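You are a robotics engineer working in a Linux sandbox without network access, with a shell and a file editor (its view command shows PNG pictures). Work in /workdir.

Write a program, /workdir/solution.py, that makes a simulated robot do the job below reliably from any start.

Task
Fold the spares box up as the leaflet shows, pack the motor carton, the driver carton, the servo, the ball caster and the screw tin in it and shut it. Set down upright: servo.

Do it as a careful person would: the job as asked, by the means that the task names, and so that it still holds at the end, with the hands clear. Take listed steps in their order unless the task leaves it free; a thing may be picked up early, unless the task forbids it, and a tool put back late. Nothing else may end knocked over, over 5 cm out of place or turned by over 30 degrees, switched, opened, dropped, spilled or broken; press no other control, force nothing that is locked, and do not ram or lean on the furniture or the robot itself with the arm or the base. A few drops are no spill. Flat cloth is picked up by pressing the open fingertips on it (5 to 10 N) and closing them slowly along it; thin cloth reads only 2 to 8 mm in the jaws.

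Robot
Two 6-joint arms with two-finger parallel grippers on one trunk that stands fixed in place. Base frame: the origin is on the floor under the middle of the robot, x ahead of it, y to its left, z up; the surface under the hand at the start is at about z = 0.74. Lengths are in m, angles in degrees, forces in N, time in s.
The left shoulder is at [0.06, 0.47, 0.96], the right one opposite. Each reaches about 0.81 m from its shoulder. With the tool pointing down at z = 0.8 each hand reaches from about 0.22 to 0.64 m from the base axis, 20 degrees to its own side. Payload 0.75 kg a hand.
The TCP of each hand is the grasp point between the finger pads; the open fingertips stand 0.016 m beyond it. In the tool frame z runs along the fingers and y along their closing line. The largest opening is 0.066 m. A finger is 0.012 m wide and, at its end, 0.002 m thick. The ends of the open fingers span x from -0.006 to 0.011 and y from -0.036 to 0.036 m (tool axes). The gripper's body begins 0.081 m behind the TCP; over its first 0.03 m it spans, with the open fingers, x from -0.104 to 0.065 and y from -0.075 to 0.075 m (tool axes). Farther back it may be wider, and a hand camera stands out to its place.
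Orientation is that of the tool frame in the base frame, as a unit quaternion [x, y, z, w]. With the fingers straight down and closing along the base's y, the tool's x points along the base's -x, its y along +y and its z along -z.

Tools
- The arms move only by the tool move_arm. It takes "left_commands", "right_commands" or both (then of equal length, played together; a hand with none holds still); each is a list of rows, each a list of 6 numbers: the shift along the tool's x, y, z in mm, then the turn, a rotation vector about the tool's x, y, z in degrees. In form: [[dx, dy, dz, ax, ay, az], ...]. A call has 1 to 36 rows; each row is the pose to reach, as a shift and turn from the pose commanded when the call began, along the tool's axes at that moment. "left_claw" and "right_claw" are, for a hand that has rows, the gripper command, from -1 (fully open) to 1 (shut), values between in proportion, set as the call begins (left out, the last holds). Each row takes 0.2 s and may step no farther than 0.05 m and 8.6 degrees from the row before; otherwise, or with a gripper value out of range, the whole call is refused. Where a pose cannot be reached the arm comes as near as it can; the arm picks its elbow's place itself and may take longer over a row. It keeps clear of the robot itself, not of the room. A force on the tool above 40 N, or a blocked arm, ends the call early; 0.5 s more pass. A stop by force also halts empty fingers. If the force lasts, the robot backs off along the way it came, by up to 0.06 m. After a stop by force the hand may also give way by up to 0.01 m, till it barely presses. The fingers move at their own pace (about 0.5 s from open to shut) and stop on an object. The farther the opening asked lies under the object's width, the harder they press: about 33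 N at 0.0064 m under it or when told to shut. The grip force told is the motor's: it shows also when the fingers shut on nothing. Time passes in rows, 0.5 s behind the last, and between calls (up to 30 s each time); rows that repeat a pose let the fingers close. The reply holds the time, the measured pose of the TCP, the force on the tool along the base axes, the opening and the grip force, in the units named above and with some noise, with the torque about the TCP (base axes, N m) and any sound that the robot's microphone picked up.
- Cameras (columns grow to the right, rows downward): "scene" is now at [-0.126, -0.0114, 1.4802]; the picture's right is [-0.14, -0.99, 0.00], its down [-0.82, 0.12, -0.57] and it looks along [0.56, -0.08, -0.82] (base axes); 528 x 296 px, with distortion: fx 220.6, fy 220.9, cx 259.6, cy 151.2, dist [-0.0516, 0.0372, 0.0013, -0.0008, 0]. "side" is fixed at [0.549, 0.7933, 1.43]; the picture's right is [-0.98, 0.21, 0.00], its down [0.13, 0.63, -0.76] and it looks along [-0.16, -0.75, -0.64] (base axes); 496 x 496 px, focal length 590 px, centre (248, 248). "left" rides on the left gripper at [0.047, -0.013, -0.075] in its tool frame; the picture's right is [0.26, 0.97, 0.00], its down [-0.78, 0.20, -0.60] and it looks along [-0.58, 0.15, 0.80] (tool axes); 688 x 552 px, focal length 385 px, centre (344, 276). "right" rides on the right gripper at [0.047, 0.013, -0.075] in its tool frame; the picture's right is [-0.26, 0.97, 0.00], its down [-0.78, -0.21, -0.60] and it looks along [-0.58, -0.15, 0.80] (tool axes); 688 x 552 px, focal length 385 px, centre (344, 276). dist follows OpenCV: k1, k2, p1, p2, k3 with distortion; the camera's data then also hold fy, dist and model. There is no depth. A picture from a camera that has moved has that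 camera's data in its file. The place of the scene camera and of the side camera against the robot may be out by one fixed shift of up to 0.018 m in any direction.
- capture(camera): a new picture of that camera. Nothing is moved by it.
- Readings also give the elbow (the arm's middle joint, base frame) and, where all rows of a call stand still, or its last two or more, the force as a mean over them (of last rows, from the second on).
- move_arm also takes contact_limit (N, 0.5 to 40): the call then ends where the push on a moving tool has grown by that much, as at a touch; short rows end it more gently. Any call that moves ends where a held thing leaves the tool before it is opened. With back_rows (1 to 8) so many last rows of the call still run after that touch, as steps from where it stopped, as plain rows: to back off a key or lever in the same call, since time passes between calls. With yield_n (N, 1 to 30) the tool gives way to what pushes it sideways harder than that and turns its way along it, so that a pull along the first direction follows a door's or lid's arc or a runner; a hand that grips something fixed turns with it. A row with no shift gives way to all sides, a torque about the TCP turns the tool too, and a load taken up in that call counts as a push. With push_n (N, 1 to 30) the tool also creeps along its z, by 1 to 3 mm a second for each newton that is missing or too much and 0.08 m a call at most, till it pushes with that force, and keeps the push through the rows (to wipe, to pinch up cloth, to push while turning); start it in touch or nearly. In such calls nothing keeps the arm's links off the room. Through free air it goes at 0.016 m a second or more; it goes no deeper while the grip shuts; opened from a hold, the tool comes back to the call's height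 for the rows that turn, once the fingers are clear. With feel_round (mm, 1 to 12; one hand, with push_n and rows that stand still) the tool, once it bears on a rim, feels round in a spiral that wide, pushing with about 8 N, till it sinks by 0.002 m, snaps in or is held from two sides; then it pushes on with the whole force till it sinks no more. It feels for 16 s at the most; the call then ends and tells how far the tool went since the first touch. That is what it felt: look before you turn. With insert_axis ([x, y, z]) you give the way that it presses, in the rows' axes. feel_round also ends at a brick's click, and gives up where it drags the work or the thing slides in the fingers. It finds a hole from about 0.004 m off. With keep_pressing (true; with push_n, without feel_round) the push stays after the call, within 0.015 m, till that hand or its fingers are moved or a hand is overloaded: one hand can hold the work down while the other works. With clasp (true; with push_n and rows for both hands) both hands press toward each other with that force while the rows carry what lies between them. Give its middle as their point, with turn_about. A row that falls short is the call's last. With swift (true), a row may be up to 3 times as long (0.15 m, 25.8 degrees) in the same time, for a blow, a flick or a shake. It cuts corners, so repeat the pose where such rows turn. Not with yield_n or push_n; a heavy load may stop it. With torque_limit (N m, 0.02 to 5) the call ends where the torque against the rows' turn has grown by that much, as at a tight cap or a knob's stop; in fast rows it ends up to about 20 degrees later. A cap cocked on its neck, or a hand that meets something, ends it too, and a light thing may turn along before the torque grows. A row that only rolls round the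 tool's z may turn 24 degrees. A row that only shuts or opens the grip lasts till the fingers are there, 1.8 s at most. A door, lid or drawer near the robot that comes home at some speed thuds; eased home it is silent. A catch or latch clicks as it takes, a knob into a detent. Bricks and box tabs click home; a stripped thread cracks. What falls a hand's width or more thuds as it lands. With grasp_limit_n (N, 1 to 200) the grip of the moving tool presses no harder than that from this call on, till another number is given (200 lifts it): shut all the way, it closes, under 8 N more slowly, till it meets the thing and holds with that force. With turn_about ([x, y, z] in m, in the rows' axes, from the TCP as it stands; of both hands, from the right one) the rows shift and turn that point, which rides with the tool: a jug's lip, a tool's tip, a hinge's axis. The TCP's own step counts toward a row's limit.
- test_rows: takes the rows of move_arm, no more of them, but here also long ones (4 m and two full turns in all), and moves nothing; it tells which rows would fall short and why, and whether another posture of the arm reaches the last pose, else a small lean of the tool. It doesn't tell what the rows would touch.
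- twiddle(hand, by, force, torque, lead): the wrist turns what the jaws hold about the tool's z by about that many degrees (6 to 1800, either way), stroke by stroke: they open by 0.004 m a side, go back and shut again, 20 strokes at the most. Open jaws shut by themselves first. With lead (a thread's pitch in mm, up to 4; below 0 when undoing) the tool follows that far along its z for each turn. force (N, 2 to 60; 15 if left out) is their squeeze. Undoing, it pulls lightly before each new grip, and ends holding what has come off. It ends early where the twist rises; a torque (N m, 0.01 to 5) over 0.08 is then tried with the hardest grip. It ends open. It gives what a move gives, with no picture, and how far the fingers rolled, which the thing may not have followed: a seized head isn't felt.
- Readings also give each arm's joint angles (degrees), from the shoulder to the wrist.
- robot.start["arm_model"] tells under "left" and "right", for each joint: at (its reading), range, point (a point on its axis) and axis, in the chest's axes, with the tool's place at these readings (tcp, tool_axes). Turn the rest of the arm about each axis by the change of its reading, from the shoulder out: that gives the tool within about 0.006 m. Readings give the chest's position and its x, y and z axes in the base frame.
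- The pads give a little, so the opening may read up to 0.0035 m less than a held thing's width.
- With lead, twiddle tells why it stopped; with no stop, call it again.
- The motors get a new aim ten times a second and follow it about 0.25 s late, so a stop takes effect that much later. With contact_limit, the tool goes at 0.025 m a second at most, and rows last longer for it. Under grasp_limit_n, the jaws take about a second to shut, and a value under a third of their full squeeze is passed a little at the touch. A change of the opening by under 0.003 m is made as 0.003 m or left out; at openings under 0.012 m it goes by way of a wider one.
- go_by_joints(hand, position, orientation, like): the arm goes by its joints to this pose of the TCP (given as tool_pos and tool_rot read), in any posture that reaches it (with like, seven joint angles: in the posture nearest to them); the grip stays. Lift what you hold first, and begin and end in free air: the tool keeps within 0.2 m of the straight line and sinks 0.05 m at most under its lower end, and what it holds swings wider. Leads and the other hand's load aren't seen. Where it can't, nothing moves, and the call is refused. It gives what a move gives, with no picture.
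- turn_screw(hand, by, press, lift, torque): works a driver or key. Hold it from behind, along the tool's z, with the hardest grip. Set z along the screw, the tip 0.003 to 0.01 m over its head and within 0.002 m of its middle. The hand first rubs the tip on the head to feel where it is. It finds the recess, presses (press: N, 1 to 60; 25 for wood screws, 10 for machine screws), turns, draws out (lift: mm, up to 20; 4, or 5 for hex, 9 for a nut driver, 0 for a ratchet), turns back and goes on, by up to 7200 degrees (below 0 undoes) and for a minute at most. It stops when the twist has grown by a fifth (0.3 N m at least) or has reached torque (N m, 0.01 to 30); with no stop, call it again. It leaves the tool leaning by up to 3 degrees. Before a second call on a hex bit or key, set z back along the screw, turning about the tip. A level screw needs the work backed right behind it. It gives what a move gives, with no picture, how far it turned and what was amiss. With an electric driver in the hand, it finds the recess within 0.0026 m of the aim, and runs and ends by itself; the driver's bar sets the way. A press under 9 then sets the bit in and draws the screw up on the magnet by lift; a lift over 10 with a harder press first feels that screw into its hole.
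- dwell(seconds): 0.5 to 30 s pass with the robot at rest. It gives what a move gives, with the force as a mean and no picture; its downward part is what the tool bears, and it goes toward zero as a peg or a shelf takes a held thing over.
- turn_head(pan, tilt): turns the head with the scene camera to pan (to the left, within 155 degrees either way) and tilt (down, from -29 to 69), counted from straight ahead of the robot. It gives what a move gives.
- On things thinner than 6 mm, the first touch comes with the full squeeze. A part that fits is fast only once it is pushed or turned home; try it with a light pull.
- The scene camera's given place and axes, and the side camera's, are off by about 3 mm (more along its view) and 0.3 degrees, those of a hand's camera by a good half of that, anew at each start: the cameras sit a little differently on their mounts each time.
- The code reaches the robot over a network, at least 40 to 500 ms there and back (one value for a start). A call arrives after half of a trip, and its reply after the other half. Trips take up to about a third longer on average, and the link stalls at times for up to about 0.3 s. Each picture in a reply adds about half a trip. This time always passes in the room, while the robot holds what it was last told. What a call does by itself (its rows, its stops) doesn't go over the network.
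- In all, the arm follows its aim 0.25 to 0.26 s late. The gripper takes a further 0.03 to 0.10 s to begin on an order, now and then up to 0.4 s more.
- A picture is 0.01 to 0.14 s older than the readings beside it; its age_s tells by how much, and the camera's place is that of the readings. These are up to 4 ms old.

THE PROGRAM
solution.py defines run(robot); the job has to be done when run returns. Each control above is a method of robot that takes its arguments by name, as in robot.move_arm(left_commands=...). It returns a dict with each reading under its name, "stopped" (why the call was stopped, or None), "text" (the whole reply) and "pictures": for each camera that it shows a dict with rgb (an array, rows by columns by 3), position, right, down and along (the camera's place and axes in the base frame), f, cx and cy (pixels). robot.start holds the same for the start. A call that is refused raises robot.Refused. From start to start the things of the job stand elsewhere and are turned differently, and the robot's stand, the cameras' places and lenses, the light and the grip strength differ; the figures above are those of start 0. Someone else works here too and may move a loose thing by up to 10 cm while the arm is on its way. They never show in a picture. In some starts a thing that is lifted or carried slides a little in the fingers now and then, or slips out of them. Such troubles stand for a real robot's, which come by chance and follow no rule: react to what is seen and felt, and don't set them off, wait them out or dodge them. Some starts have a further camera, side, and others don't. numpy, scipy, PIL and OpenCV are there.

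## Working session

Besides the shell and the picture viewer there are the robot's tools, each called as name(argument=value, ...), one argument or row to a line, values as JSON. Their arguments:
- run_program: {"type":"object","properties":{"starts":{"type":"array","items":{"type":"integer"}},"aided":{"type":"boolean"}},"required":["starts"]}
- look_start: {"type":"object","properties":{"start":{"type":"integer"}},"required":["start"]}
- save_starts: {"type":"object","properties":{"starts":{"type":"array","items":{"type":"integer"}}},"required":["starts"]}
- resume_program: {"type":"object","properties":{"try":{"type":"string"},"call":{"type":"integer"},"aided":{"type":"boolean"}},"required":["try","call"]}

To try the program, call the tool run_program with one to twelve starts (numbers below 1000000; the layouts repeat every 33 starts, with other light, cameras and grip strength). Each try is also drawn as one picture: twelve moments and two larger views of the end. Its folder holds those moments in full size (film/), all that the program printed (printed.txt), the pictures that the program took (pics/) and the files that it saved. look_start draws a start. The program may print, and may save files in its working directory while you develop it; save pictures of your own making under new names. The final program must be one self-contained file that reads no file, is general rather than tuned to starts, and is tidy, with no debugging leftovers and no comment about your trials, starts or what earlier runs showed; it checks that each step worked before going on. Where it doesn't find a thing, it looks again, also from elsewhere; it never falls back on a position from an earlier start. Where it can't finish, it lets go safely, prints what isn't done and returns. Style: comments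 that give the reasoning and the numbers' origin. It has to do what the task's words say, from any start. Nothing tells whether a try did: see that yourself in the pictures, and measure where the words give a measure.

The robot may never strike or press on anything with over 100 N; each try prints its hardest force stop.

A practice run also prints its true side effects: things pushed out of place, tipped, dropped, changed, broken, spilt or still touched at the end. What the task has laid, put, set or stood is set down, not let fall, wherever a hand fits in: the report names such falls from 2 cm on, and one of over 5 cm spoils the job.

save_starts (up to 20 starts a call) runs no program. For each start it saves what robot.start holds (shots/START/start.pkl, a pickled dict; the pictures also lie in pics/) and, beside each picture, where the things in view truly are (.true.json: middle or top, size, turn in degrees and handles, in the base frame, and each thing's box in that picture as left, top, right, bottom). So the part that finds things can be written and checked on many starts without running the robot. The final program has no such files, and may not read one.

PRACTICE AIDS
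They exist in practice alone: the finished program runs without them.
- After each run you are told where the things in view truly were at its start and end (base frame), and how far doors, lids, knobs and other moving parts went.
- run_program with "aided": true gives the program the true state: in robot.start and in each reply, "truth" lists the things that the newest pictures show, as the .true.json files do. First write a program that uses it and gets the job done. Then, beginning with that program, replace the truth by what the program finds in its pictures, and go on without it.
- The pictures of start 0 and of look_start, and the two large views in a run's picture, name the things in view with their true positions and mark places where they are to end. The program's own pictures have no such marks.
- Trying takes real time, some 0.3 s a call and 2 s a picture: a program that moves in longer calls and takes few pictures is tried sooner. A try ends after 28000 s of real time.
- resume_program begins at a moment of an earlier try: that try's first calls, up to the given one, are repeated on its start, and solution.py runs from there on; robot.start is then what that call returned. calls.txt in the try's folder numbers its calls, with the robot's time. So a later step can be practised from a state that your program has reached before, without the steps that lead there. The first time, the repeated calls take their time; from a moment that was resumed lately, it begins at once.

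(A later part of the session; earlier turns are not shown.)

```bash
cd /workdir; cat src/g_items.py
```

```text
# ---------------------------------------------------------------- the things to pack

def block(length, width, low, high):
    """Corners of a cuboid (m) from its sizes (mm)."""
    return np.array(list(product((-length / 2, length / 2), (-width / 2, width / 2), (low, high)))) / 1000


def drum(length, width, low, high):
    """Likewise for an upright cylinder, which may be oval."""
    return np.array([(length / 2 * np.cos(a), width / 2 * np.sin(a), z)
                     for a in np.arange(0, 360, 20) * DEG for z in (low, high)]) / 1000


# Colour; the turn after which it looks the same; whether the part that is gripped is round, and its
# width (m); the convex parts (long side along x); a white patch on top (x, height, diameter); and the
# score from which a close view is believed, which is above what shadows and the leads can reach.
Thing = namedtuple("Thing", "colour period round width parts patch least")
THINGS = {
    "screw tin": Thing("red", 1, True, 0.042, [drum(42, 42, 0, 20)], (0, 20, 23), 0.4),
    "ball caster": Thing("metal", 180, True, 0.025, [drum(46, 27, 0, 2), drum(25, 25, 0, 18)], None, 0.58),
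    "motor carton": Thing("green", 180, False, 0.030, [block(70, 30, 0, 30)], None, 0.4),
    "driver carton": Thing("blue", 180, False, 0.042, [block(55, 42, 0, 18)], None, 0.4),
    "servo": Thing("black", 360, False, 0.020, [block(40, 20, 0, 26), block(54, 20, 18, 20)], (10.5, 31, 20), 0.4),
}
# Two of them can stay on a side after a slip; their tops then point along y. The caster's upright
# faces mirror the table, so that only the upper edges of its flange and of its cup show.
ON_SIDE = pose(turn(U, -90 * DEG), (0, -0.0155, 0.01))
LYING = {
    "servo": Thing("black", 360, False, 0.031, [apply(ON_SIDE, part) for part in THINGS["servo"].parts], None, 0.5),
    "ball caster": Thing("metal", 360, False, 0.022,
                         [block(44, 3, 22, 26) - 0.0095 * V, block(18, 13, 22, 26) - 0.0015 * V], None, 0.62),
}
# Places in the box (mm). They leave room for the fingers between the columns and for the lid's flap
# in front. The rear ones are filled first, since the hand leans over the front ones.
SLOTS = {"screw tin": (-46, 40), "ball caster": (6, 42), "motor carton": (52, 10),
         "driver carton": (-46, -18), "servo": (6, -18)}
GRIP = 20               # N: enough against sliding, and gentle with the cartons


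def marks(c, colour, pale):
    """+1 where the picture has that colour, -1 where it has the ground's, 0 where it cannot tell.

    The ground is the brown table, or `pale`: the grey bench or the box's floor.
    """
    # Tints against a neutral grey; the table has -0.25 and -0.47.
    green, blue, light = np.log(c[..., 1] / c[..., 0]) - 0.25, np.log(c[..., 2] / c[..., 0]) - 0.47, c[..., 1]
    kinds = {"green": np.minimum((green - 0.15) / 0.15, (green - blue - 0.03) / 0.06),
             "blue": np.minimum((blue - 0.25) / 0.15, (blue - green - 0.08) / 0.08),
             "red": (-green - 0.45) / 0.12}
    coloured = np.max(list(kinds.values()), 0) > 0
    grey = ~coloured & (blue > -0.27) & (light > 0.5)
    # Metal, and the servo's shiny top, are told from pale ground by their brightness against it.
    # Where metal is dark, it differs from a shadow by its sharp reflections.
    known = np.float32(grey & pale) + 1e-4
    around = np.where(grey & pale, light, cv2.blur(light * known, (41, 41)) / cv2.blur(known, (41, 41)))
    level = np.log(light / (cv2.medianBlur(np.uint8(np.clip(around * 60, 1, 255)), 61) / 60))
    contrast = cv2.morphologyEx(np.log(around), cv2.MORPH_GRADIENT, np.ones((5, 5)))
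    kinds["metal"] = np.where(grey & (~pale | (level > 0.13) | (contrast > 0.35)), 1, -1)
    sheen = np.minimum((1.05 - light) / 0.2, np.where(pale, (-0.45 - level) / 0.15, 1))
    kinds["black"] = np.maximum((0.4 - light) / 0.1, np.minimum(sheen, (blue + 0.32) / 0.08))
    kinds["white"] = np.minimum((light - 0.8) / 0.3, (blue + 0.37) / 0.1)
    mark = np.clip(kinds[colour], -1, 1)
    mark[coloured & (mark < 0 if colour in ("green", "blue", "red") else True) | (light < 0.03)] = 0
    return np.float32(mark)


def locate(view, thing, near, reach, seam, cell=0.001, allowed=None):
    """Slide the thing's outline over the picture, within reach of a pose: best score (to 1) and pose."""
    # The picture is laid on the table's plane, with a margin of m cells for the largest outline.
    middle, m = np.r_[near[:2, 3], TABLE], int(0.085 / cell)
    s = np.arange(-m - int(reach / cell), m + int(reach / cell) + 1) * cell
    P = middle + np.stack(np.meshgrid(s, s, [0], indexing="ij"), -1)[:, :, 0]
    pale = (P[..., 1] < seam + 0.004) | (near[2, 3] > TABLE + 0.001)
    seen, white = (marks(view.colours(view.project(P)), c, pale) for c in (thing.colour, "white"))
    if thing is LYING["servo"]:     # one of its sides bears yellow lettering, up to 8 mm high
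        seen = cv2.morphologyEx(seen, cv2.MORPH_CLOSE, np.ones((1 + 2 * int(0.004 / cell),) * 2))
    P = P[m:-m, m:-m]
    barred = 0 if allowed is None else ~lookup(allowed, P.reshape(-1, 3)).reshape(P.shape[:2])

    def shadow(T, parts):
        shape = np.zeros((2 * m + 1, 2 * m + 1), np.float32)
        for part in parts:
            Q = (cast(apply(T, part), view.camera[:3, 3]) - middle)[:, 1::-1] / cell + m
            cv2.fillConvexPoly(shape, cv2.convexHull(np.round(Q * 8).astype(np.int32)), 1, shift=3)
        return shape

    found = []
    for a in range(0, thing.period, 3 if cell < 0.002 else 10):
        T = pose(turn(UP, a * DEG), middle)
        shape, score = shadow(T, thing.parts), -1.0 * barred
        ring = cv2.dilate(shape, np.ones((2 * int(0.0095 / cell) + 1,) * 2)) - shape
        if thing.patch:
            x, z, size = thing.patch
            patch, core = (shadow(T, [drum(d, d, z, z) + (x / 1000, 0, 0)])
                           for d in (size + 2500 * cell, size - 3000 * cell))
            shape *= 1 - patch
            score = score + (cv2.matchTemplate(white, core / core.sum(), cv2.TM_CCORR) - 1) / 5
        score = score + cv2.matchTemplate(seen, shape / shape.sum() - ring / ring.sum(), cv2.TM_CCORR) / 2
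        at = np.unravel_index(score.argmax(), score.shape)
        found.append((score[at], pose(T[:3, :3], P[at])))
    return max(found, key=lambda f: f[0])


def footprint(thing, T, margin=0.0):
    """Points round the ground that the thing takes up at T."""
    size = np.ptp(np.vstack(thing.parts), axis=0) / 2 + margin
    if thing.round:
        return apply(T, drum(2000 * size[0], 2000 * size[0], 0, 0)[::2])
    return apply(T, np.array([(-1, -1), (0, -1), (1, -1), (1, 1), (0, 1), (-1, 1)]) @ np.diag(size)[:2])


def tall(thing):
    return np.vstack(thing.parts)[:, 2].max()


def long(thing):
    return np.ptp(np.vstack(thing.parts)[:, 0])


def hold(thing, width, back, flip, aside):
    """Tool pose with the jaws along y round the thing, the hand leaning `back` along x and `aside`.

    The lower fingertip ends 7 mm over the table, which is more than the arm may be out.
    """
    R = turn(U, aside * DEG) @ tool_axes([np.sin(back * DEG), 0, -np.cos(back * DEG)], flip * V)
    low = 0.007 + 0.004 * np.sin(back * DEG) + (width / 2 + 0.01) * abs(np.sin(aside * DEG))
    middle = np.array([0, 0, max(0.6 * tall(thing), low + 0.004)])      # the pads cross the thing about there
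    return pose(R, middle + R[:, 2] * (middle[2] - low) / -R[2, 2] - R @ TIP)


# The thing's pose once it is in the jaws, the tool's pose against it, its width between the pads,
# the opening that goes round it, and the hand's lean.
Grasp = namedtuple("Grasp", "cost start tool width opening lean")


class Packer(Folder):
    """Finds the loose things and moves them with the right hand.

    self.things holds their poses, and self.shapes their shapes as they stand or lie.
    """

    def __init__(self, robot):
        super().__init__(robot)
        self.things, self.shapes, self.packed = {}, dict(THINGS), set()

    def toppled(self, name):
        """Whether it has to be stood up again. Only the servo must stand; the caster may lie."""
        return name == "servo" and self.shapes[name] is not THINGS[name]

    def outline(self, name, margin=0.0):
        return footprint(self.shapes[name], self.things[name], margin)

    def map_table(self):
        """See anew, with both arms out of the picture, where the table is bare."""
        for hand in HANDS:
            self.away(hand)
        self.survey(self.view("scene"))

    def without_box(self, view):
        """Black the box out: its shaded walls and bright floor would pass for servo or caster."""
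        view.rgb[cv2.dilate(view.cover(faces(self.box, self.angles)), np.ones((3, 3))) > 0] = 0.01
        return view

    def vacant(self, name):
        """The cells where that thing could stand: within reach, and not taken by anything else."""
        taken = faces(self.box, self.angles) + [self.outline(n, 0.012) for n in self.things if n != name]
        near = np.linalg.norm(GRID - self.arms["right"].shoulder, axis=2) < 0.92
        return (near & (self.ground == 0) & (GRID[..., 0] > 0.24) & (GRID[..., 0] < 0.76)
                & (GRID[..., 1] > self.seam - 0.2) & (grid_cover(taken) == 0))

    def view_of(self, target, distance):
        """The right hand's picture of a point, or None if it cannot get there."""
        T = self.viewpoint("right", target, distance)
        if T is not None:
            self.away("left")
            self.rise("right")
            self.travel("right", T)
            return self.view("right")
        return None

    def match(self, name, view, near, reach, allowed):
        """Best score and pose of the thing in a close view; notes whether it stands or lies."""
        self.shapes[name] = THINGS[name]
        best = locate(view, THINGS[name], near, reach, self.seam, allowed=allowed)
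        if name in LYING:
            other = locate(view, LYING[name], near, reach, self.seam, allowed=allowed)
            self.note("  match %s %.2f lying %.2f" % (name, best[0], other[0]))
            if other[0] > max(best[0] + 0.1, LYING[name].least):
                self.shapes[name], best = LYING[name], other
        return best

    def inspect(self, name, near):
        """Measure a thing from close by; False if it is not there."""
        view = self.view_of(near[:3, 3] + UP * 0.01, 0.22)
        score, T = self.match(name, self.without_box(view), near, 0.04, self.vacant(name)) if view else (0, None)
        self.note("inspect %s %.2f%s" % (name, score, " LYING" * (self.shapes[name] is not THINGS[name])))
        self.things.pop(name, None)
        if score > self.shapes[name].least:
            self.things[name] = T
        return name in self.things

    def find(self, name, view):
        """Find a thing in a wide view. There it is some ten pixels across, which is enough to
        confirm its place; a new place is only believed after a close look."""
        was, allowed = self.things.get(name), self.vacant(name)
        if was is not None and name not in self.packed:
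            score, T = locate(view, self.shapes[name], was, 0.012, self.seam, 0.003, allowed)
            if score > 0.24 and apart(T, was)[0] < 0.009 or self.inspect(name, was):
                return True
        for _ in range(3):
            score, T = locate(view, THINGS[name], on_table(0.48, -0.12, 0), 0.3, self.seam, 0.003, allowed)
            self.note("find %s %.2f" % (name, score))
            if score < 0.2:
                break
            if self.inspect(name, T):
                return True
            allowed &= np.linalg.norm(GRID - T[:3, 3], axis=2) > 0.04
        return False

    def wide_views(self):
        """The head's view, then the right hand's from high over the table, as long as they are asked for."""
        self.away("right")
        yield self.without_box(self.view("scene"))
        for x, y in ((0.58, -0.14), (0.38, -0.12), (0.55, 0.06), (0.5, -0.3)):
            view = self.view_of(np.array([x, y, TABLE]), 0.36)
            if view:
                yield self.without_box(view)

    def find_all(self, names):
        """Look with the head, then with the right hand from high above. Returns what is missing."""
        # Any grey spot looks a little like the caster, so it is sought where no other thing is.
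        names = sorted(names, key=lambda n: n == "ball caster")
        missing = [name for name, views in zip(names, tee(self.wide_views(), len(names)))
                   if not any(self.find(name, view) for view in views)]
        self.away("right")
        return missing

    def look_inside(self, name, view):
        """Measure a thing on the box's floor; False if it is not there. Less is asked where it is expected."""
        P = apply(inv(self.box), GRID)
        others = [footprint(THINGS[n], self.slot(n), 0.004) for n in self.packed - {name}]
        floor = (abs(P[..., 0]) < 0.08) & (abs(P[..., 1]) < 0.064) & (grid_cover(others) == 0)
        near, reach, least = (self.slot(name), 0.015, 0.25) if name in self.packed else (self.slot(), 0.08, 0.35)
        score, T = self.match(name, view, near, reach, floor)
        self.note("in box %s %.2f %s %s%s" % (name, score, name in self.packed, ((inv(self.slot(name)) @ T)[:2, 3] * 1000).round(), " LYING" * (self.shapes[name] is not THINGS[name])))
        if score > least:
            self.things[name] = shifted(T, UP * CARD / 1000)
        return score > least

    def put_down(self):
        """Lower the load straight down, till it is on the table or touches something."""
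        arm = self.arms["right"]
        self.follow("right", [shifted(arm.now, UP * (TABLE + 0.008 - apply(arm.now, TIP)[2]))], contact_limit=15)

    def clutter(self, but):
        """Heights of all that the fingers have to keep clear of when they take that thing."""
        heights = 0.02 * (~self.plain & (GRID[..., 1] < self.seam - 0.02))
        heights[grid_cover([self.outline(but, 0.03)]) > 0] = 0
        inside = self.things[but][2, 3] > TABLE + 0.001
        # The margin beside the leaflet is for fast moves; a thing may stand within it.
        leaflet = cv2.erode(self.ground, np.ones((1, 7)))
        others = [grid_cover([self.outline(n, 0.006)]) * (tall(self.shapes[n]) + 0.006)
                  for n in self.things if n != but]
        return np.maximum.reduce([heights, leaflet, self.box_heights(1 if inside else 4), *others])

    def handy(self, T):
        """Whether the right hand can come down to T with its body clear of the table."""
        return (hand_points(T)[-len(HULL):, 2].min() > TABLE + 0.015
                and all(self.reaches("right", shifted(T, UP * z)) for z in (0, 0.06)))

    def grasps(self, name, square):
        """Ways to take the thing: `square` across its middle, or else in any way that will hold."""
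        thing, heights, found = self.shapes[name], self.clutter(name), []
        askew = [(0, 0)] if square or thing.round else list(product(range(-45, 46, 15), (0, 0.014)))
        out = unit((self.things[name][:3, 3] - self.arms["right"].shoulder) * (1, 1, 0))
        for spin, (skew, off) in product(range(0, 360, 30 if thing.round else 180 if square else 90), askew):
            endwise = bool(spin % 180) and not thing.round
            width, side = (long(thing), thing.width) if endwise else (thing.width, long(thing))
            slope = abs(np.tan(skew * DEG))
            least = (width + 0.01) / np.cos(skew * DEG) + 0.012 * slope       # the pads are 0.012 m wide
            facing = self.things[name] @ pose(turn(UP, spin * DEG))
            jaws = facing @ pose(turn(UP, skew * DEG), -off * U)
            # A pad that meets a corner would flip the thing away.
            if least > OPEN + 0.003 or off + slope * width / 2 > side / 2 - 0.008 or jaws[:3, 0] @ out < -0.3:
                continue
            # The closing jaws turn the thing square to them; a round one is taken to face the hand.
            start = jaws @ pose(turn(UP, -DEG * (spin if self.toppled(name) else 90 * endwise)), off * U)
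            for back, flip, aside in product(range(0, 57, 8), (1, -1), (0,) if square else (0, -8, 8, -15, 15)):
                G = hold(thing, width, back, flip, aside)
                upper = max(apply(G, fingertip(k, width))[2] for k in (-1, 1))
                # Where room is short, the jaws are opened no more than need be.
                for opening in np.minimum([least + 0.008, least], OPEN):
                    short = max(0, -self.room(jaws @ G, heights, opening))
                    if not short:
                        break
                if upper < tall(thing) - 0.005 and short < 0.012 and self.handy(jaws @ G):
                    # The plainest grasp is the cheapest: upright, square, in the middle and with room.
                    cost = (0.3 * back + 1.5 * abs(skew) + 3 * abs(aside) + 20 * endwise + 1000 * off
                            + 4000 * short + 8 * (opening == least))
                    found.append(Grasp(cost, start, inv(start) @ jaws @ G, width, opening, back))
        return found

    def passable(self, poses, heights):
        """Whether the right hand can go through these poses, in one posture and with room to spare."""
        joints = np.array([self.arms["right"].posture(T) for T in poses])
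        return (abs(np.diff(joints, axis=0)).max() < 30 * DEG and all(self.room(T, heights, 0.04) > 0 for T in poses)
                and all(self.reaches("right", T) for T in poses))

    def route(self, name, start, goal, G):
        """Poses of the thing on a low way to the goal, so that it would not fall far; or None."""
        heights, short = self.heights(), wrap(rotvec(inv(start) @ goal)[2])
        for via, spin in product((None, (0.46, -0.17), (0.52, -0.26)), (short, short - 2 * np.pi * np.sign(short))):
            stops = np.array([start[:2, 3], via or start[:2, 3], goal[:2, 3]])
            run = np.r_[0, np.cumsum(np.linalg.norm(np.diff(stops, axis=0), axis=1) + 1e-6)]
            way = [pose(turn(UP, s * spin) @ start[:3, :3], [*(np.interp(s * run[-1], run, c) for c in stops.T), TABLE])
                   for s in np.linspace(0, 1, 2 + int(max(run[-1] / 0.025, abs(spin) / (7 * DEG))))]
            lift = np.array([lookup(heights, footprint(self.shapes[name], T)).max() for T in way])
            # It may pass over the box's walls (0.048 m), but over nothing higher.
            if lift[2:-1].max(initial=0) > 0.07:
                continue
            lift = np.minimum(np.maximum.reduce([lift, np.r_[lift[1:], 0], np.r_[0, lift[:-1]]]), 0.048) + 0.01
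            way = [shifted(T, UP * z) for T, z in zip(way, lift)]
            if self.passable([T @ G for T in way], heights):
                return [start, *way, goal]
        return None

    def plan(self, name, grasps, goals, heights=None):
        """The best grasp and way to one of the goals (cost, pose), with room among the `heights`; or None."""
        options = sorted(product(grasps, goals),
                         key=lambda o: o[0].cost + o[1][0] + 3 * abs(rotvec(inv(o[0].start) @ o[1][1])[2]))
        fitting = ((grasp, goal) for grasp, (_, goal) in options[:1500]
                   if (heights is None or self.room(goal @ grasp.tool, heights, grasp.width + 0.012) > 0)
                   and self.handy(goal @ grasp.tool))
        for grasp, goal in islice(fitting, 40):
            way = self.route(name, grasp.start, goal, grasp.tool)
            if way:
                return grasp, way
        return None

    def righting(self, T, heights):
        """The grasp and way that stand the servo up on the spot if it lies at T; or None.

        It is taken by its ends, with the hand leaning over its top. The table leaves the hand
        room for 68 degrees, and from there the thing rocks onto its foot: its weight is over
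        that from 55 degrees on.
        """
        thing, start = THINGS["servo"], T @ ON_SIDE
        on_edge = about(np.eye(4), V * thing.width / 2, U, 68 - 90)
        for tilt, flip in ((55, 1), (48, 1), (61, -1), (67, -1)):
            R = tool_axes([0, np.sin(tilt * DEG), -np.cos(tilt * DEG)], flip * U)
            # The pads cross its flange and end 7.5 mm over the table.
            G = pose(R, (0, -0.002, 0.7 * tall(thing)) + R[:, 2] * (thing.width / 2 - 0.0055) / R[1, 2] - R @ TIP)
            if self.room(start @ G, heights) < 0 or not self.handy(start @ G):
                continue
            for spin in (0, 30, -30, 60, -60, 120, -120, 160, -160):
                poses = [T @ pose(turn(UP, s * spin * DEG), UP * 0.025) @ blend(ON_SIDE, on_edge, s)
                         for s in np.linspace(0, 1, 12 + abs(spin) // 10)]
                goal = shifted(poses[-1], -UP * 0.025)
                if (self.room(goal @ G, heights) > 0 and self.handy(goal @ G)
                        and self.passable([W @ G for W in poses], heights)):
                    return Grasp(0, start, G, long(thing), OPEN, tilt), [start, *poses, goal]
        return None

    def shift(self, name, grasp, way):
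        """Take the thing, after a last look from just above it, and carry it along the way."""
        hand, arm, G = "right", self.arms["right"], grasp.tool
        T = grasp.start @ G
        self.rise(hand)
        self.travel(hand, self.above(T, least=0.06))
        self.follow(hand, [shifted(T, UP * 0.035)], width=grasp.opening, free=True, grasp_limit_n=FULL)
        score, seen = locate(self.view(hand, grasp.opening), self.shapes[name], self.things[name], 0.02, self.seam)
        self.note("before %s %.2f %.1f" % (name, score, 1000 * apart(seen, self.things[name])[0]))
        # The fingers may hide a part of it; then it is not measured so well.
        if score < 0.2 or apart(seen, self.things[name])[0] > (0.008 if score > 0.65 else 0.016):
            raise Upset(f"the {name} has been moved")
        self.follow(hand, [T], step=0.01)
        if not self.settle(hand, T, 0.002, 2) and apply(arm.now, TIP)[2] > apply(T, TIP)[2] + 0.008:
            raise Upset(f"the fingers do not get down beside the {name}")
        self.grip(hand, 0, rows=6, grasp_limit_n=GRIP)
        self.note("got", hand)
        if not grasp.width - 0.006 < arm.width < grasp.opening - 0.004:
            raise Upset(f"the {name} is not between the fingers")
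        self.load, held = name, min(arm.width, grasp.width)
        self.follow(hand, [W @ G for W in way[1:-1]], step=0.02, hold=0, relax=False)
        self.note("over", hand)
        if arm.width < held - 0.012:
            raise Upset(f"the {name} has slipped")
        self.follow(hand, [shifted(way[-1] @ G, UP * 0.012)], step=0.015, hold=0, relax=False, onward=True)
        self.follow(hand, [way[-1] @ G], step=0.004, onward=True)
        self.settle(hand, way[-1] @ G, 0.003, 1)
        self.note("put", hand)
        self.load, self.things[name] = None, way[-1]
        self.grip(hand, min(max(arm.width, grasp.width) + 0.009, OPEN), grasp_limit_n=FULL)
        self.rise(hand)

    def at_work(self, P, margin=0.0):
        """Which points lie where the blank and the hands that fold it will sweep the table."""
        return (P[..., 0] < max(0.535, self.edge + 0.28) + margin) & (P[..., 1] > -0.112 - margin)

    def in_the_way(self, name):
        return self.at_work(self.outline(name)).any()

    def free_spots(self, name):
        """Bare places aside from the work, as (cost, pose)."""
        x, y, _ = np.moveaxis(GRID, 2, 0)
        own = (grid_cover([self.outline(name, 0.025)]) > 0) & (y > self.seam)
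        others = grid_cover([self.outline(n) for n in self.things if n != name])
        free = (self.plain | own) & (self.heights(0) == 0) & (others == 0)
        clear = cv2.distanceTransform(np.uint8(free), cv2.DIST_L2, 5) * CELL
        clear[self.at_work(GRID, 0.016)] = 0
        dx, dy, _ = np.moveaxis(GRID - self.arms["right"].shoulder, 2, 0)
        out, bearing = np.hypot(dx, dy), np.arctan2(dy, dx) / DEG
        # Best is a short way, to where the arm is not stretched, on the brown table.
        base = (40 * np.linalg.norm(GRID - self.things[name][:3, 3], axis=2) + 150 * np.clip(out - 0.58, 0, 1)
                + (y < self.seam + 0.02) * (32 if name == "ball caster" else 8))
        base[(y > -0.03) | (out > 0.7) | (out < 0.33)] = np.inf
        spots = []
        for yaw in range(-22, 90, 22):
            shape = footprint(self.shapes[name], on_table(*GRID[12, 12, :2], yaw))
            space = cv2.erode(clear, grid_cover([shape])[:25, :25])
            # A hand that leans far back can hardly turn the thing from facing the shoulder.
            cost = base + 1500 * np.clip(0.024 - space, 0, 1) + abs(yaw - bearing) * (0.1 + 0.6 * (out > 0.58))
            cost[space < 0.006] = np.inf
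            for _ in range(15):
                at = np.unravel_index(cost.argmin(), cost.shape)
                if np.isfinite(cost[at]):
                    spots.append((cost[at], on_table(x[at], y[at], yaw)))
                cost[np.hypot(x - x[at], y - y[at]) < 0.03] = np.inf
        return spots

    def park(self, name):
        """Put the thing on a free spot. If no square grasp is in reach, a slanting one will do."""
        spots, heights = self.free_spots(name), self.clutter(name)
        if self.toppled(name):
            # Best is a spot where it can be stood up, which is with its top away from the box.
            turned = ((cost, T @ pose(turn(UP, np.pi))) for cost, T in sorted(spots, key=lambda s: s[0]))
            good = list(islice((s for s in turned if self.righting(s[1], heights)), 8))
            spots = good + [(cost + 100, T @ pose(turn(UP, a * DEG))) for cost, T in good for a in (90, -90)] or spots
        for square in (True, False):
            plan = self.plan(name, self.grasps(name, square), spots, heights)
            if plan:
                self.shift(name, *plan)
                return True
        return False

    def slot(self, name=None):
        """That thing's place in the box, or else the middle of the box's floor."""
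        return self.box @ pose(turn(UP, 90 * DEG), np.r_[SLOTS.get(name, (0, 0)), CARD] / 1000)

    def stow(self, name):
        """Put the thing in its place in the box, or at least more handily; False if it cannot be moved."""
        if self.toppled(name):
            plan = self.righting(self.things[name], self.clutter(name))
        else:
            # The hand leans over the front wall, which leaves less room at the front places.
            most = min(25 + 0.35 * (SLOTS[name][1] + 18), 40)
            plan = self.plan(name, [g for g in self.grasps(name, True) if g.lean <= most], [(0, self.slot(name))])
        if not plan:
            return self.park(name)
        spot = self.things[name]
        self.shift(name, *plan)
        if self.toppled(name):
            self.shapes[name], self.things[name] = THINGS[name], spot
        else:
            self.packed.add(name)
        return True
```

```bash
cd /workdir; cat src/h_job.py
```

```text
# ---------------------------------------------------------------- the job

# Where the box lies for each step so that both arms can do it: x, y and turn, and how far its
# middle has to be from the table's near edge, for the table to bear what is pressed down.
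PLACES = {("side", NEAR): (0.392, 0.16, 0, 0.135), ("side", FAR): (0.373, 0.17, 4, 0.1),
          ("ears", NEAR): (0.385, 0.17, -5, 0.1), ("ears", FAR): (0.352, 0.18, 4, 0.095),
          "front": (0.39, 0.08, 0, 0.105), "back": (0.38, 0.06, 0, 0.1), "flap": (0.38, 0.06, -6, 0.1),
          ("wing", NEAR): (0.38, 0.06, -20, 0.1), ("wing", FAR): (0.38, 0.06, 6, 0.1),
          "pack": (0.36, 0.0, 0, 0.075)}
# The front wall's creases: where they may lie, where they spring back to if the wall is let go
# unlocked, and where all the tray's creases are held once it is locked.
FRONT_RANGES = {"front": (0, 94), "rim": (0, 98), "inner": (0, 110)}
SPRUNG = {"front": 40, "rim": 56, "inner": 48}
TRAY = {"front": 90, "rim": 82, "inner": 97, **{n: 89 for s in (NEAR, FAR) for n in (("side", s), ("ear", s, FRONT))}}


class Job(Packer):
    """The steps in the leaflet's order, each looked at and repeated till it has worked."""

    def __init__(self, robot):
        super().__init__(robot)
        self.firm = set()       # the creases that have been given their last, firm touch
        self.aside = 0.0        # how far the box has been slid aside from the place for packing

    def place(self, step):
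        """Where the box lies for that step on this table."""
        x, y, yaw, inset = PLACES[step]
        out = max(0, self.edge + inset - x)
        # Farther out, the left arm only reaches round the ears if they are more before its shoulder.
        return x + out, y + 1.4 * out * (step[0] == "ears"), yaw

    def look(self, ranges, **how):
        """Once the tabs are in their slots, the tray's creases cannot move any more."""
        if self.locked:
            self.angles.update(TRAY)
        super().look({n: r for n, r in ranges.items() if not (self.locked and n in TRAY)}, **how)

    def saw(self, *creases, **how):
        """Look at creases that were worked on, each given as (name, expected, lowest, highest)."""
        self.angles.update({c[0]: c[1] for c in creases})
        self.look({c[0]: c[2:] for c in creases}, **how)

    def swept(self, places):
        """How much the box would run into on its way through these poses."""
        things = ~self.plain & (GRID[..., 0] > self.edge + 0.015) | (self.ground > 0)
        shapes = [P for B in line(self.box, places, 0.02, 4 * DEG) for P in faces(B, self.angles)[::2]]
        return np.sum(things * grid_cover(shapes))

    def way_to(self, place):
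        """Poses for dragging the blank. Under the fingertips it turns by only about 0.6 radians
        per metre that it slides, so it is led to and fro where the way is too short."""
        x, y, yaw = place
        start, left = self.box[:2, 3], wrap(yaw * DEG - rotvec(self.box)[2])
        ways = []
        for aside, stroke, count in product((0, -0.025), (0, 0.04, 0.08, 0.12), (1, 2, 3)):
            stops = np.array([start, (min(start[0], x) + aside, start[1]),
                              *[(x + aside, y + stroke), (x + aside, y)] * count, (x, y)])
            run = np.cumsum(np.linalg.norm(np.diff(stops, axis=0), axis=1))
            way = [on_table(*p, yaw - a) for p, a in zip(stops[1:], left * (1 - run / (run[-1] + 1e-9)) / DEG)]
            ways.append((self.swept(way) + 5 * max(abs(left) - 0.6 * run[-1], 0) / DEG + 20 * run[-1], way))
        return min(ways, key=lambda w: w[0])[1]

    def bring(self, place, slack=1):
        """Slide the empty box to the place where the arms can do the next step.

        They have 8 mm, 12 mm and 3.5 degrees to spare, or `slack` times that; less is asked each time.
        """
        for ease in (1, 1, 1.3, 1.6, 2, 2.5):
            off = inv(on_table(*place)) @ self.box
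            if np.all(abs(np.r_[off[:2, 3], rotvec(off)[2]]) < max(slack, ease) * np.array([0.008, 0.012, 3.5 * DEG])):
                return
            if not self.haul(place):
                self.drag(self.way_to(place))
            self.saw()
        raise GiveUp("the box does not slide to the place of work")

    # Each step below returns True if its aim is reached. If not, it does one piece of work
    # towards it and looks at the result.

    def clear_table(self):
        """Put the things aside that stand where the blank is folded."""
        self.find_all(THINGS)
        # The caster goes first, to get a spot on the brown table, where it shows best.
        todo = sorted(filter(self.in_the_way, self.things), key=lambda n: n != "ball caster")
        if todo:
            self.map_table()
        for name in todo:
            if not self.inspect(name, self.things[name]) or not self.in_the_way(name) or self.park(name):
                break
        return not todo

    def raise_side(self, s):
        """First an ear comes up, then the wall by that ear; from 35 degrees on the jaws can take the wall."""
        side, ear, place = ("side", s), ("ear", s, REAR), self.place(("side", s))
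        angle, bent = self.angles[side], self.angles[ear]
        if side in self.firm and angle > 70:
            return True
        if angle > 35:
            self.bring(place, 4)
            self.crease_side(s, place)
            self.firm.add(side)
            self.saw((side, 78, angle - 8, 96), (ear, bent, 0, 44), far=s == FAR)
        elif bent < 12 and angle < 12:
            self.bring(place)
            self.raise_ear(s)
            self.saw((ear, 20, 0, 36), far=s == FAR)
        else:
            self.bring(place, 2)
            self.saw((side, self.tip_side(s), angle - 4, 84), (ear, bent, 0, 44), far=s == FAR)

    def tuck_ears(self, s):
        """The right hand pins the flat front wall down, on its other side, while the left turns both ears."""
        todo = [e for e in (REAR, FRONT) if ("ear", s, e) not in self.firm]
        if not todo:
            return True
        self.bring(self.place(("ears", s)))
        along = lean(20, -42) if s == NEAR else lean(0, -40)
        closing = turn(along, 30 * DEG * (s == NEAR)) @ np.cross(Z, along)
        self.pin("right", (72, -162) if s == NEAR else (-55, -158), along, closing)
        worked = []
        for e in todo:
            # A turned ear hardly shows, so only the jaws can tell that it has come along.
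            ear = "ear", s, e
            if self.crease_ear(s, e):
                self.firm.add(ear)
            worked.append((ear, 80, 66, 96) if ear in self.firm else (ear, 35, 0, 96))
            self.angles[ear] = worked[-1][1]
        self.away("right")
        self.saw(*worked, (("side", s), 78, 60, 96))

    def fold_front(self):
        """Tip the front wall up, roll it over the ears, squeeze it thin and click its tabs in."""
        if self.locked:
            return True
        if self.angles["front"] < 9:
            self.bring(self.place(("ears", NEAR)))
            self.tip_front()
            self.saw(("front", 19, 0, 44))
            return False
        self.bring(self.place("front"))
        try:
            if self.angles["front"] < 80:
                self.hold_side(self.place("front"))
                self.roll_front()
                self.angles.update(SPRUNG)
                squeezed = self.squeeze_front()
            else:
                squeezed = self.take_front("right", -20, 10)
            if squeezed:
                self.lock_tabs()
        finally:
            self.leave_front()
        self.grip("left", 0.024)
        self.look(FRONT_RANGES)

    def raise_back(self):
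        """The lid has to stand off the table for the hand to get at its wings and its flap."""
        if self.angles["back"] + 0.75 * self.angles["lid"] > 29:
            return True
        self.bring(self.place("back"), 3)
        self.tip_back(self.place("back"))
        self.angles.update({("ear", s, REAR): 84 for s in (NEAR, FAR)})
        self.saw(("back", 37, 0, 64), ("lid", 0, -8, 24))

    def slide(self, place):
        """Slide the tray by its front wall; the right hand keeps hold of it."""
        self.away("left")
        self.take_front("right")
        self.carry("right", place)

    def let_go(self):
        self.grip("right", 0.03)
        self.away("right")

    def fold_wing(self, s):
        """A wing that stands at less than 76 degrees would land on the side wall."""
        if self.angles["wing", s] > 76:
            return True
        self.slide(self.place(("wing", s)))
        held = self.crease_wing(s)
        self.let_go()
        self.saw((("wing", s), 87, 64 * held, 112))

    def fold_flap(self):
        if self.angles["flap"] > 40:
            return True
        self.slide(self.place("flap"))
        self.crease_flap()
        self.let_go()
        self.saw(("back", self.angles["back"], 10, 64))

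    def pack(self):
        """See what is inside and what is still outside, and put in the next thing."""
        place = np.add(self.place("pack"), (0, self.aside, 0))
        gap, turned = apart(self.box, on_table(*place))
        if gap > 0.015 or turned > 6 * DEG:
            self.slide(place)
            self.let_go()
            self.saw()
            return False
        self.map_table()
        self.check_box(250)     # the shadows of what is packed look brown, too
        inside = self.view_of(apply(self.box, [0, 0, 0.01]), 0.27)
        todo = [name for name in THINGS if name not in self.packed or not self.look_inside(name, inside)]
        if "servo" not in todo and self.toppled("servo"):
            self.packed.remove("servo")
            return False
        missing = self.find_all(todo)
        # What the jaws had till its place may just be hard to see there, unless it shows outside.
        self.packed -= set(todo) - set(missing)
        if self.packed == set(THINGS):
            self.saw()
            return True
        lost = [name for name in missing if name not in self.packed]
        # What has slipped into the box is taken again and set down properly, before anything lands on it.
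        for name in lost if self.aside else []:
            if self.look_inside(name, inside):
                if not self.stow(name) and not self.toppled(name):
                    self.packed.add(name)
                return False
        for name in todo if self.aside or not lost else []:
            if name not in missing and (not self.inspect(name, self.things[name]) or self.stow(name)):
                return False
        # What is not to be found or taken may have fallen against the front wall, so the box gives way.
        self.aside = 0.04

    def covered(self):
        """Whether the lid hides the green carton from the head. The box's outline alone could deceive,
        since the outside of a raised lid lies in shade and is as brown as the table."""
        return locate(self.view("scene"), THINGS["motor carton"], self.slot(), 0.12, self.seam, 0.003)[0] < 0.2

    def close(self):
        """Lower the lid, tuck its flap in and press it home; then see that it stays down by itself."""
        covered = self.covered()
        if covered:
            self.saw(("back", 90, 70, 94), ("lid", 90, 50, 94))
            if "lid" in self.firm and self.angles["back"] + self.angles["lid"] > 168:
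                return True
            self.come("right", self.on_lid(90), OPEN)
        else:
            self.angles["flap"] = 62
            if self.angles["back"] + self.angles["lid"] > 110:
                # Without its flap tucked in, the lid has sprung back to some 45 degrees at either crease.
                self.saw(("back", 45, 26, 64), ("lid", 45, -8, 64))
            self.slide(self.place("pack"))
            self.lift_lid()
            self.lower_lid()
            self.tuck_flap()
        self.firm.discard("lid")
        self.angles.update(back=90, lid=90, flap=90)
        home = self.press_home()
        if not covered:
            self.follow("left", [shifted(self.arms["left"].now, self.box[:3, :3] @ (0, 0.02, 0.02))])
        self.away("left")
        if home:
            self.seat_rim()
            self.firm.add("lid")
        self.away("right")

    def steps(self):
        """What is to be done, the step that does it, and the creases that it works on."""
        for s, name in ((NEAR, "near"), (FAR, "far")):
            creases = {("side", s): (0, 96), ("ear", s, REAR): (0, 44)}
            yield f"raise the {name} side wall", partial(self.raise_side, s), creases
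        for s, name in ((FAR, "far"), (NEAR, "near")):
            creases = {("ear", s, e): (0, 96) for e in (FRONT, REAR)}
            yield f"turn the {name} ears in", partial(self.tuck_ears, s), creases
        yield "roll the front wall over and lock it", self.fold_front, FRONT_RANGES
        yield "crease the back wall", self.raise_back, {"back": (0, 64), "lid": (-8, 24)}
        for s, name in ((NEAR, "near"), (FAR, "far")):
            yield f"crease the lid's {name} wing", partial(self.fold_wing, s), {("wing", s): (0, 112)}
        yield "crease the lid's flap", self.fold_flap, {"back": (0, 64), "lid": (-8, 24)}
        yield "pack the five things", self.pack, {}
        yield "shut the lid", self.close, {"back": (30, 94), "lid": (0, 94)}

    def withdraw(self):
        """Let go, without dropping a load from a height, and take both hands away."""
        arm = self.arms["right"]
        if self.load and arm.width > self.shapes[self.load].width - 0.005:
            self.put_down()
        self.load = None
        for hand in HANDS:
            self.grip(hand, min(self.arms[hand].width + 0.02, OPEN), grasp_limit_n=FULL)
        for hand in HANDS:
            self.away(hand)

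    def insist(self, step, doubts, tries):
        """Repeat a step till it has worked. After a mishap, let go and look at the `doubts` first."""
        upset = False
        for _ in range(tries):
            try:
                if upset:
                    self.withdraw()
                    self.look(doubts, close=False)
                    self.look(doubts)
                    upset = False
                if step():
                    return
            except Upset as mishap:
                print("beginning the step anew:", mishap)
                self.note("UPSET %s" % mishap)
                upset = True
        raise GiveUp("the step keeps going wrong")

    def do(self, step, doubts):
        """Someone may have put a thing in the way, so the table is looked over before each fold."""
        if step not in (self.pack, self.close):
            self.insist(self.clear_table, {}, 14)
        self.insist(step, doubts, 20 if step == self.pack else 8)


def run(robot):
    """Do the steps in turn. If one cannot be done, say what is left, and let go in any case."""
    job = Job(robot)
    todo = list(job.steps())
    try:
        job.calibrate()
        while todo:
            job.do(*todo[0][1:])
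            todo.pop(0)
    except (GiveUp, Upset, robot.Refused) as reason:
        print(f"Giving up: {reason}. Not done:", "; ".join(step[0] for step in todo))
    try:
        job.withdraw()
    except (Upset, robot.Refused) as reason:
        print("The hands could not be taken clear:", reason)
```

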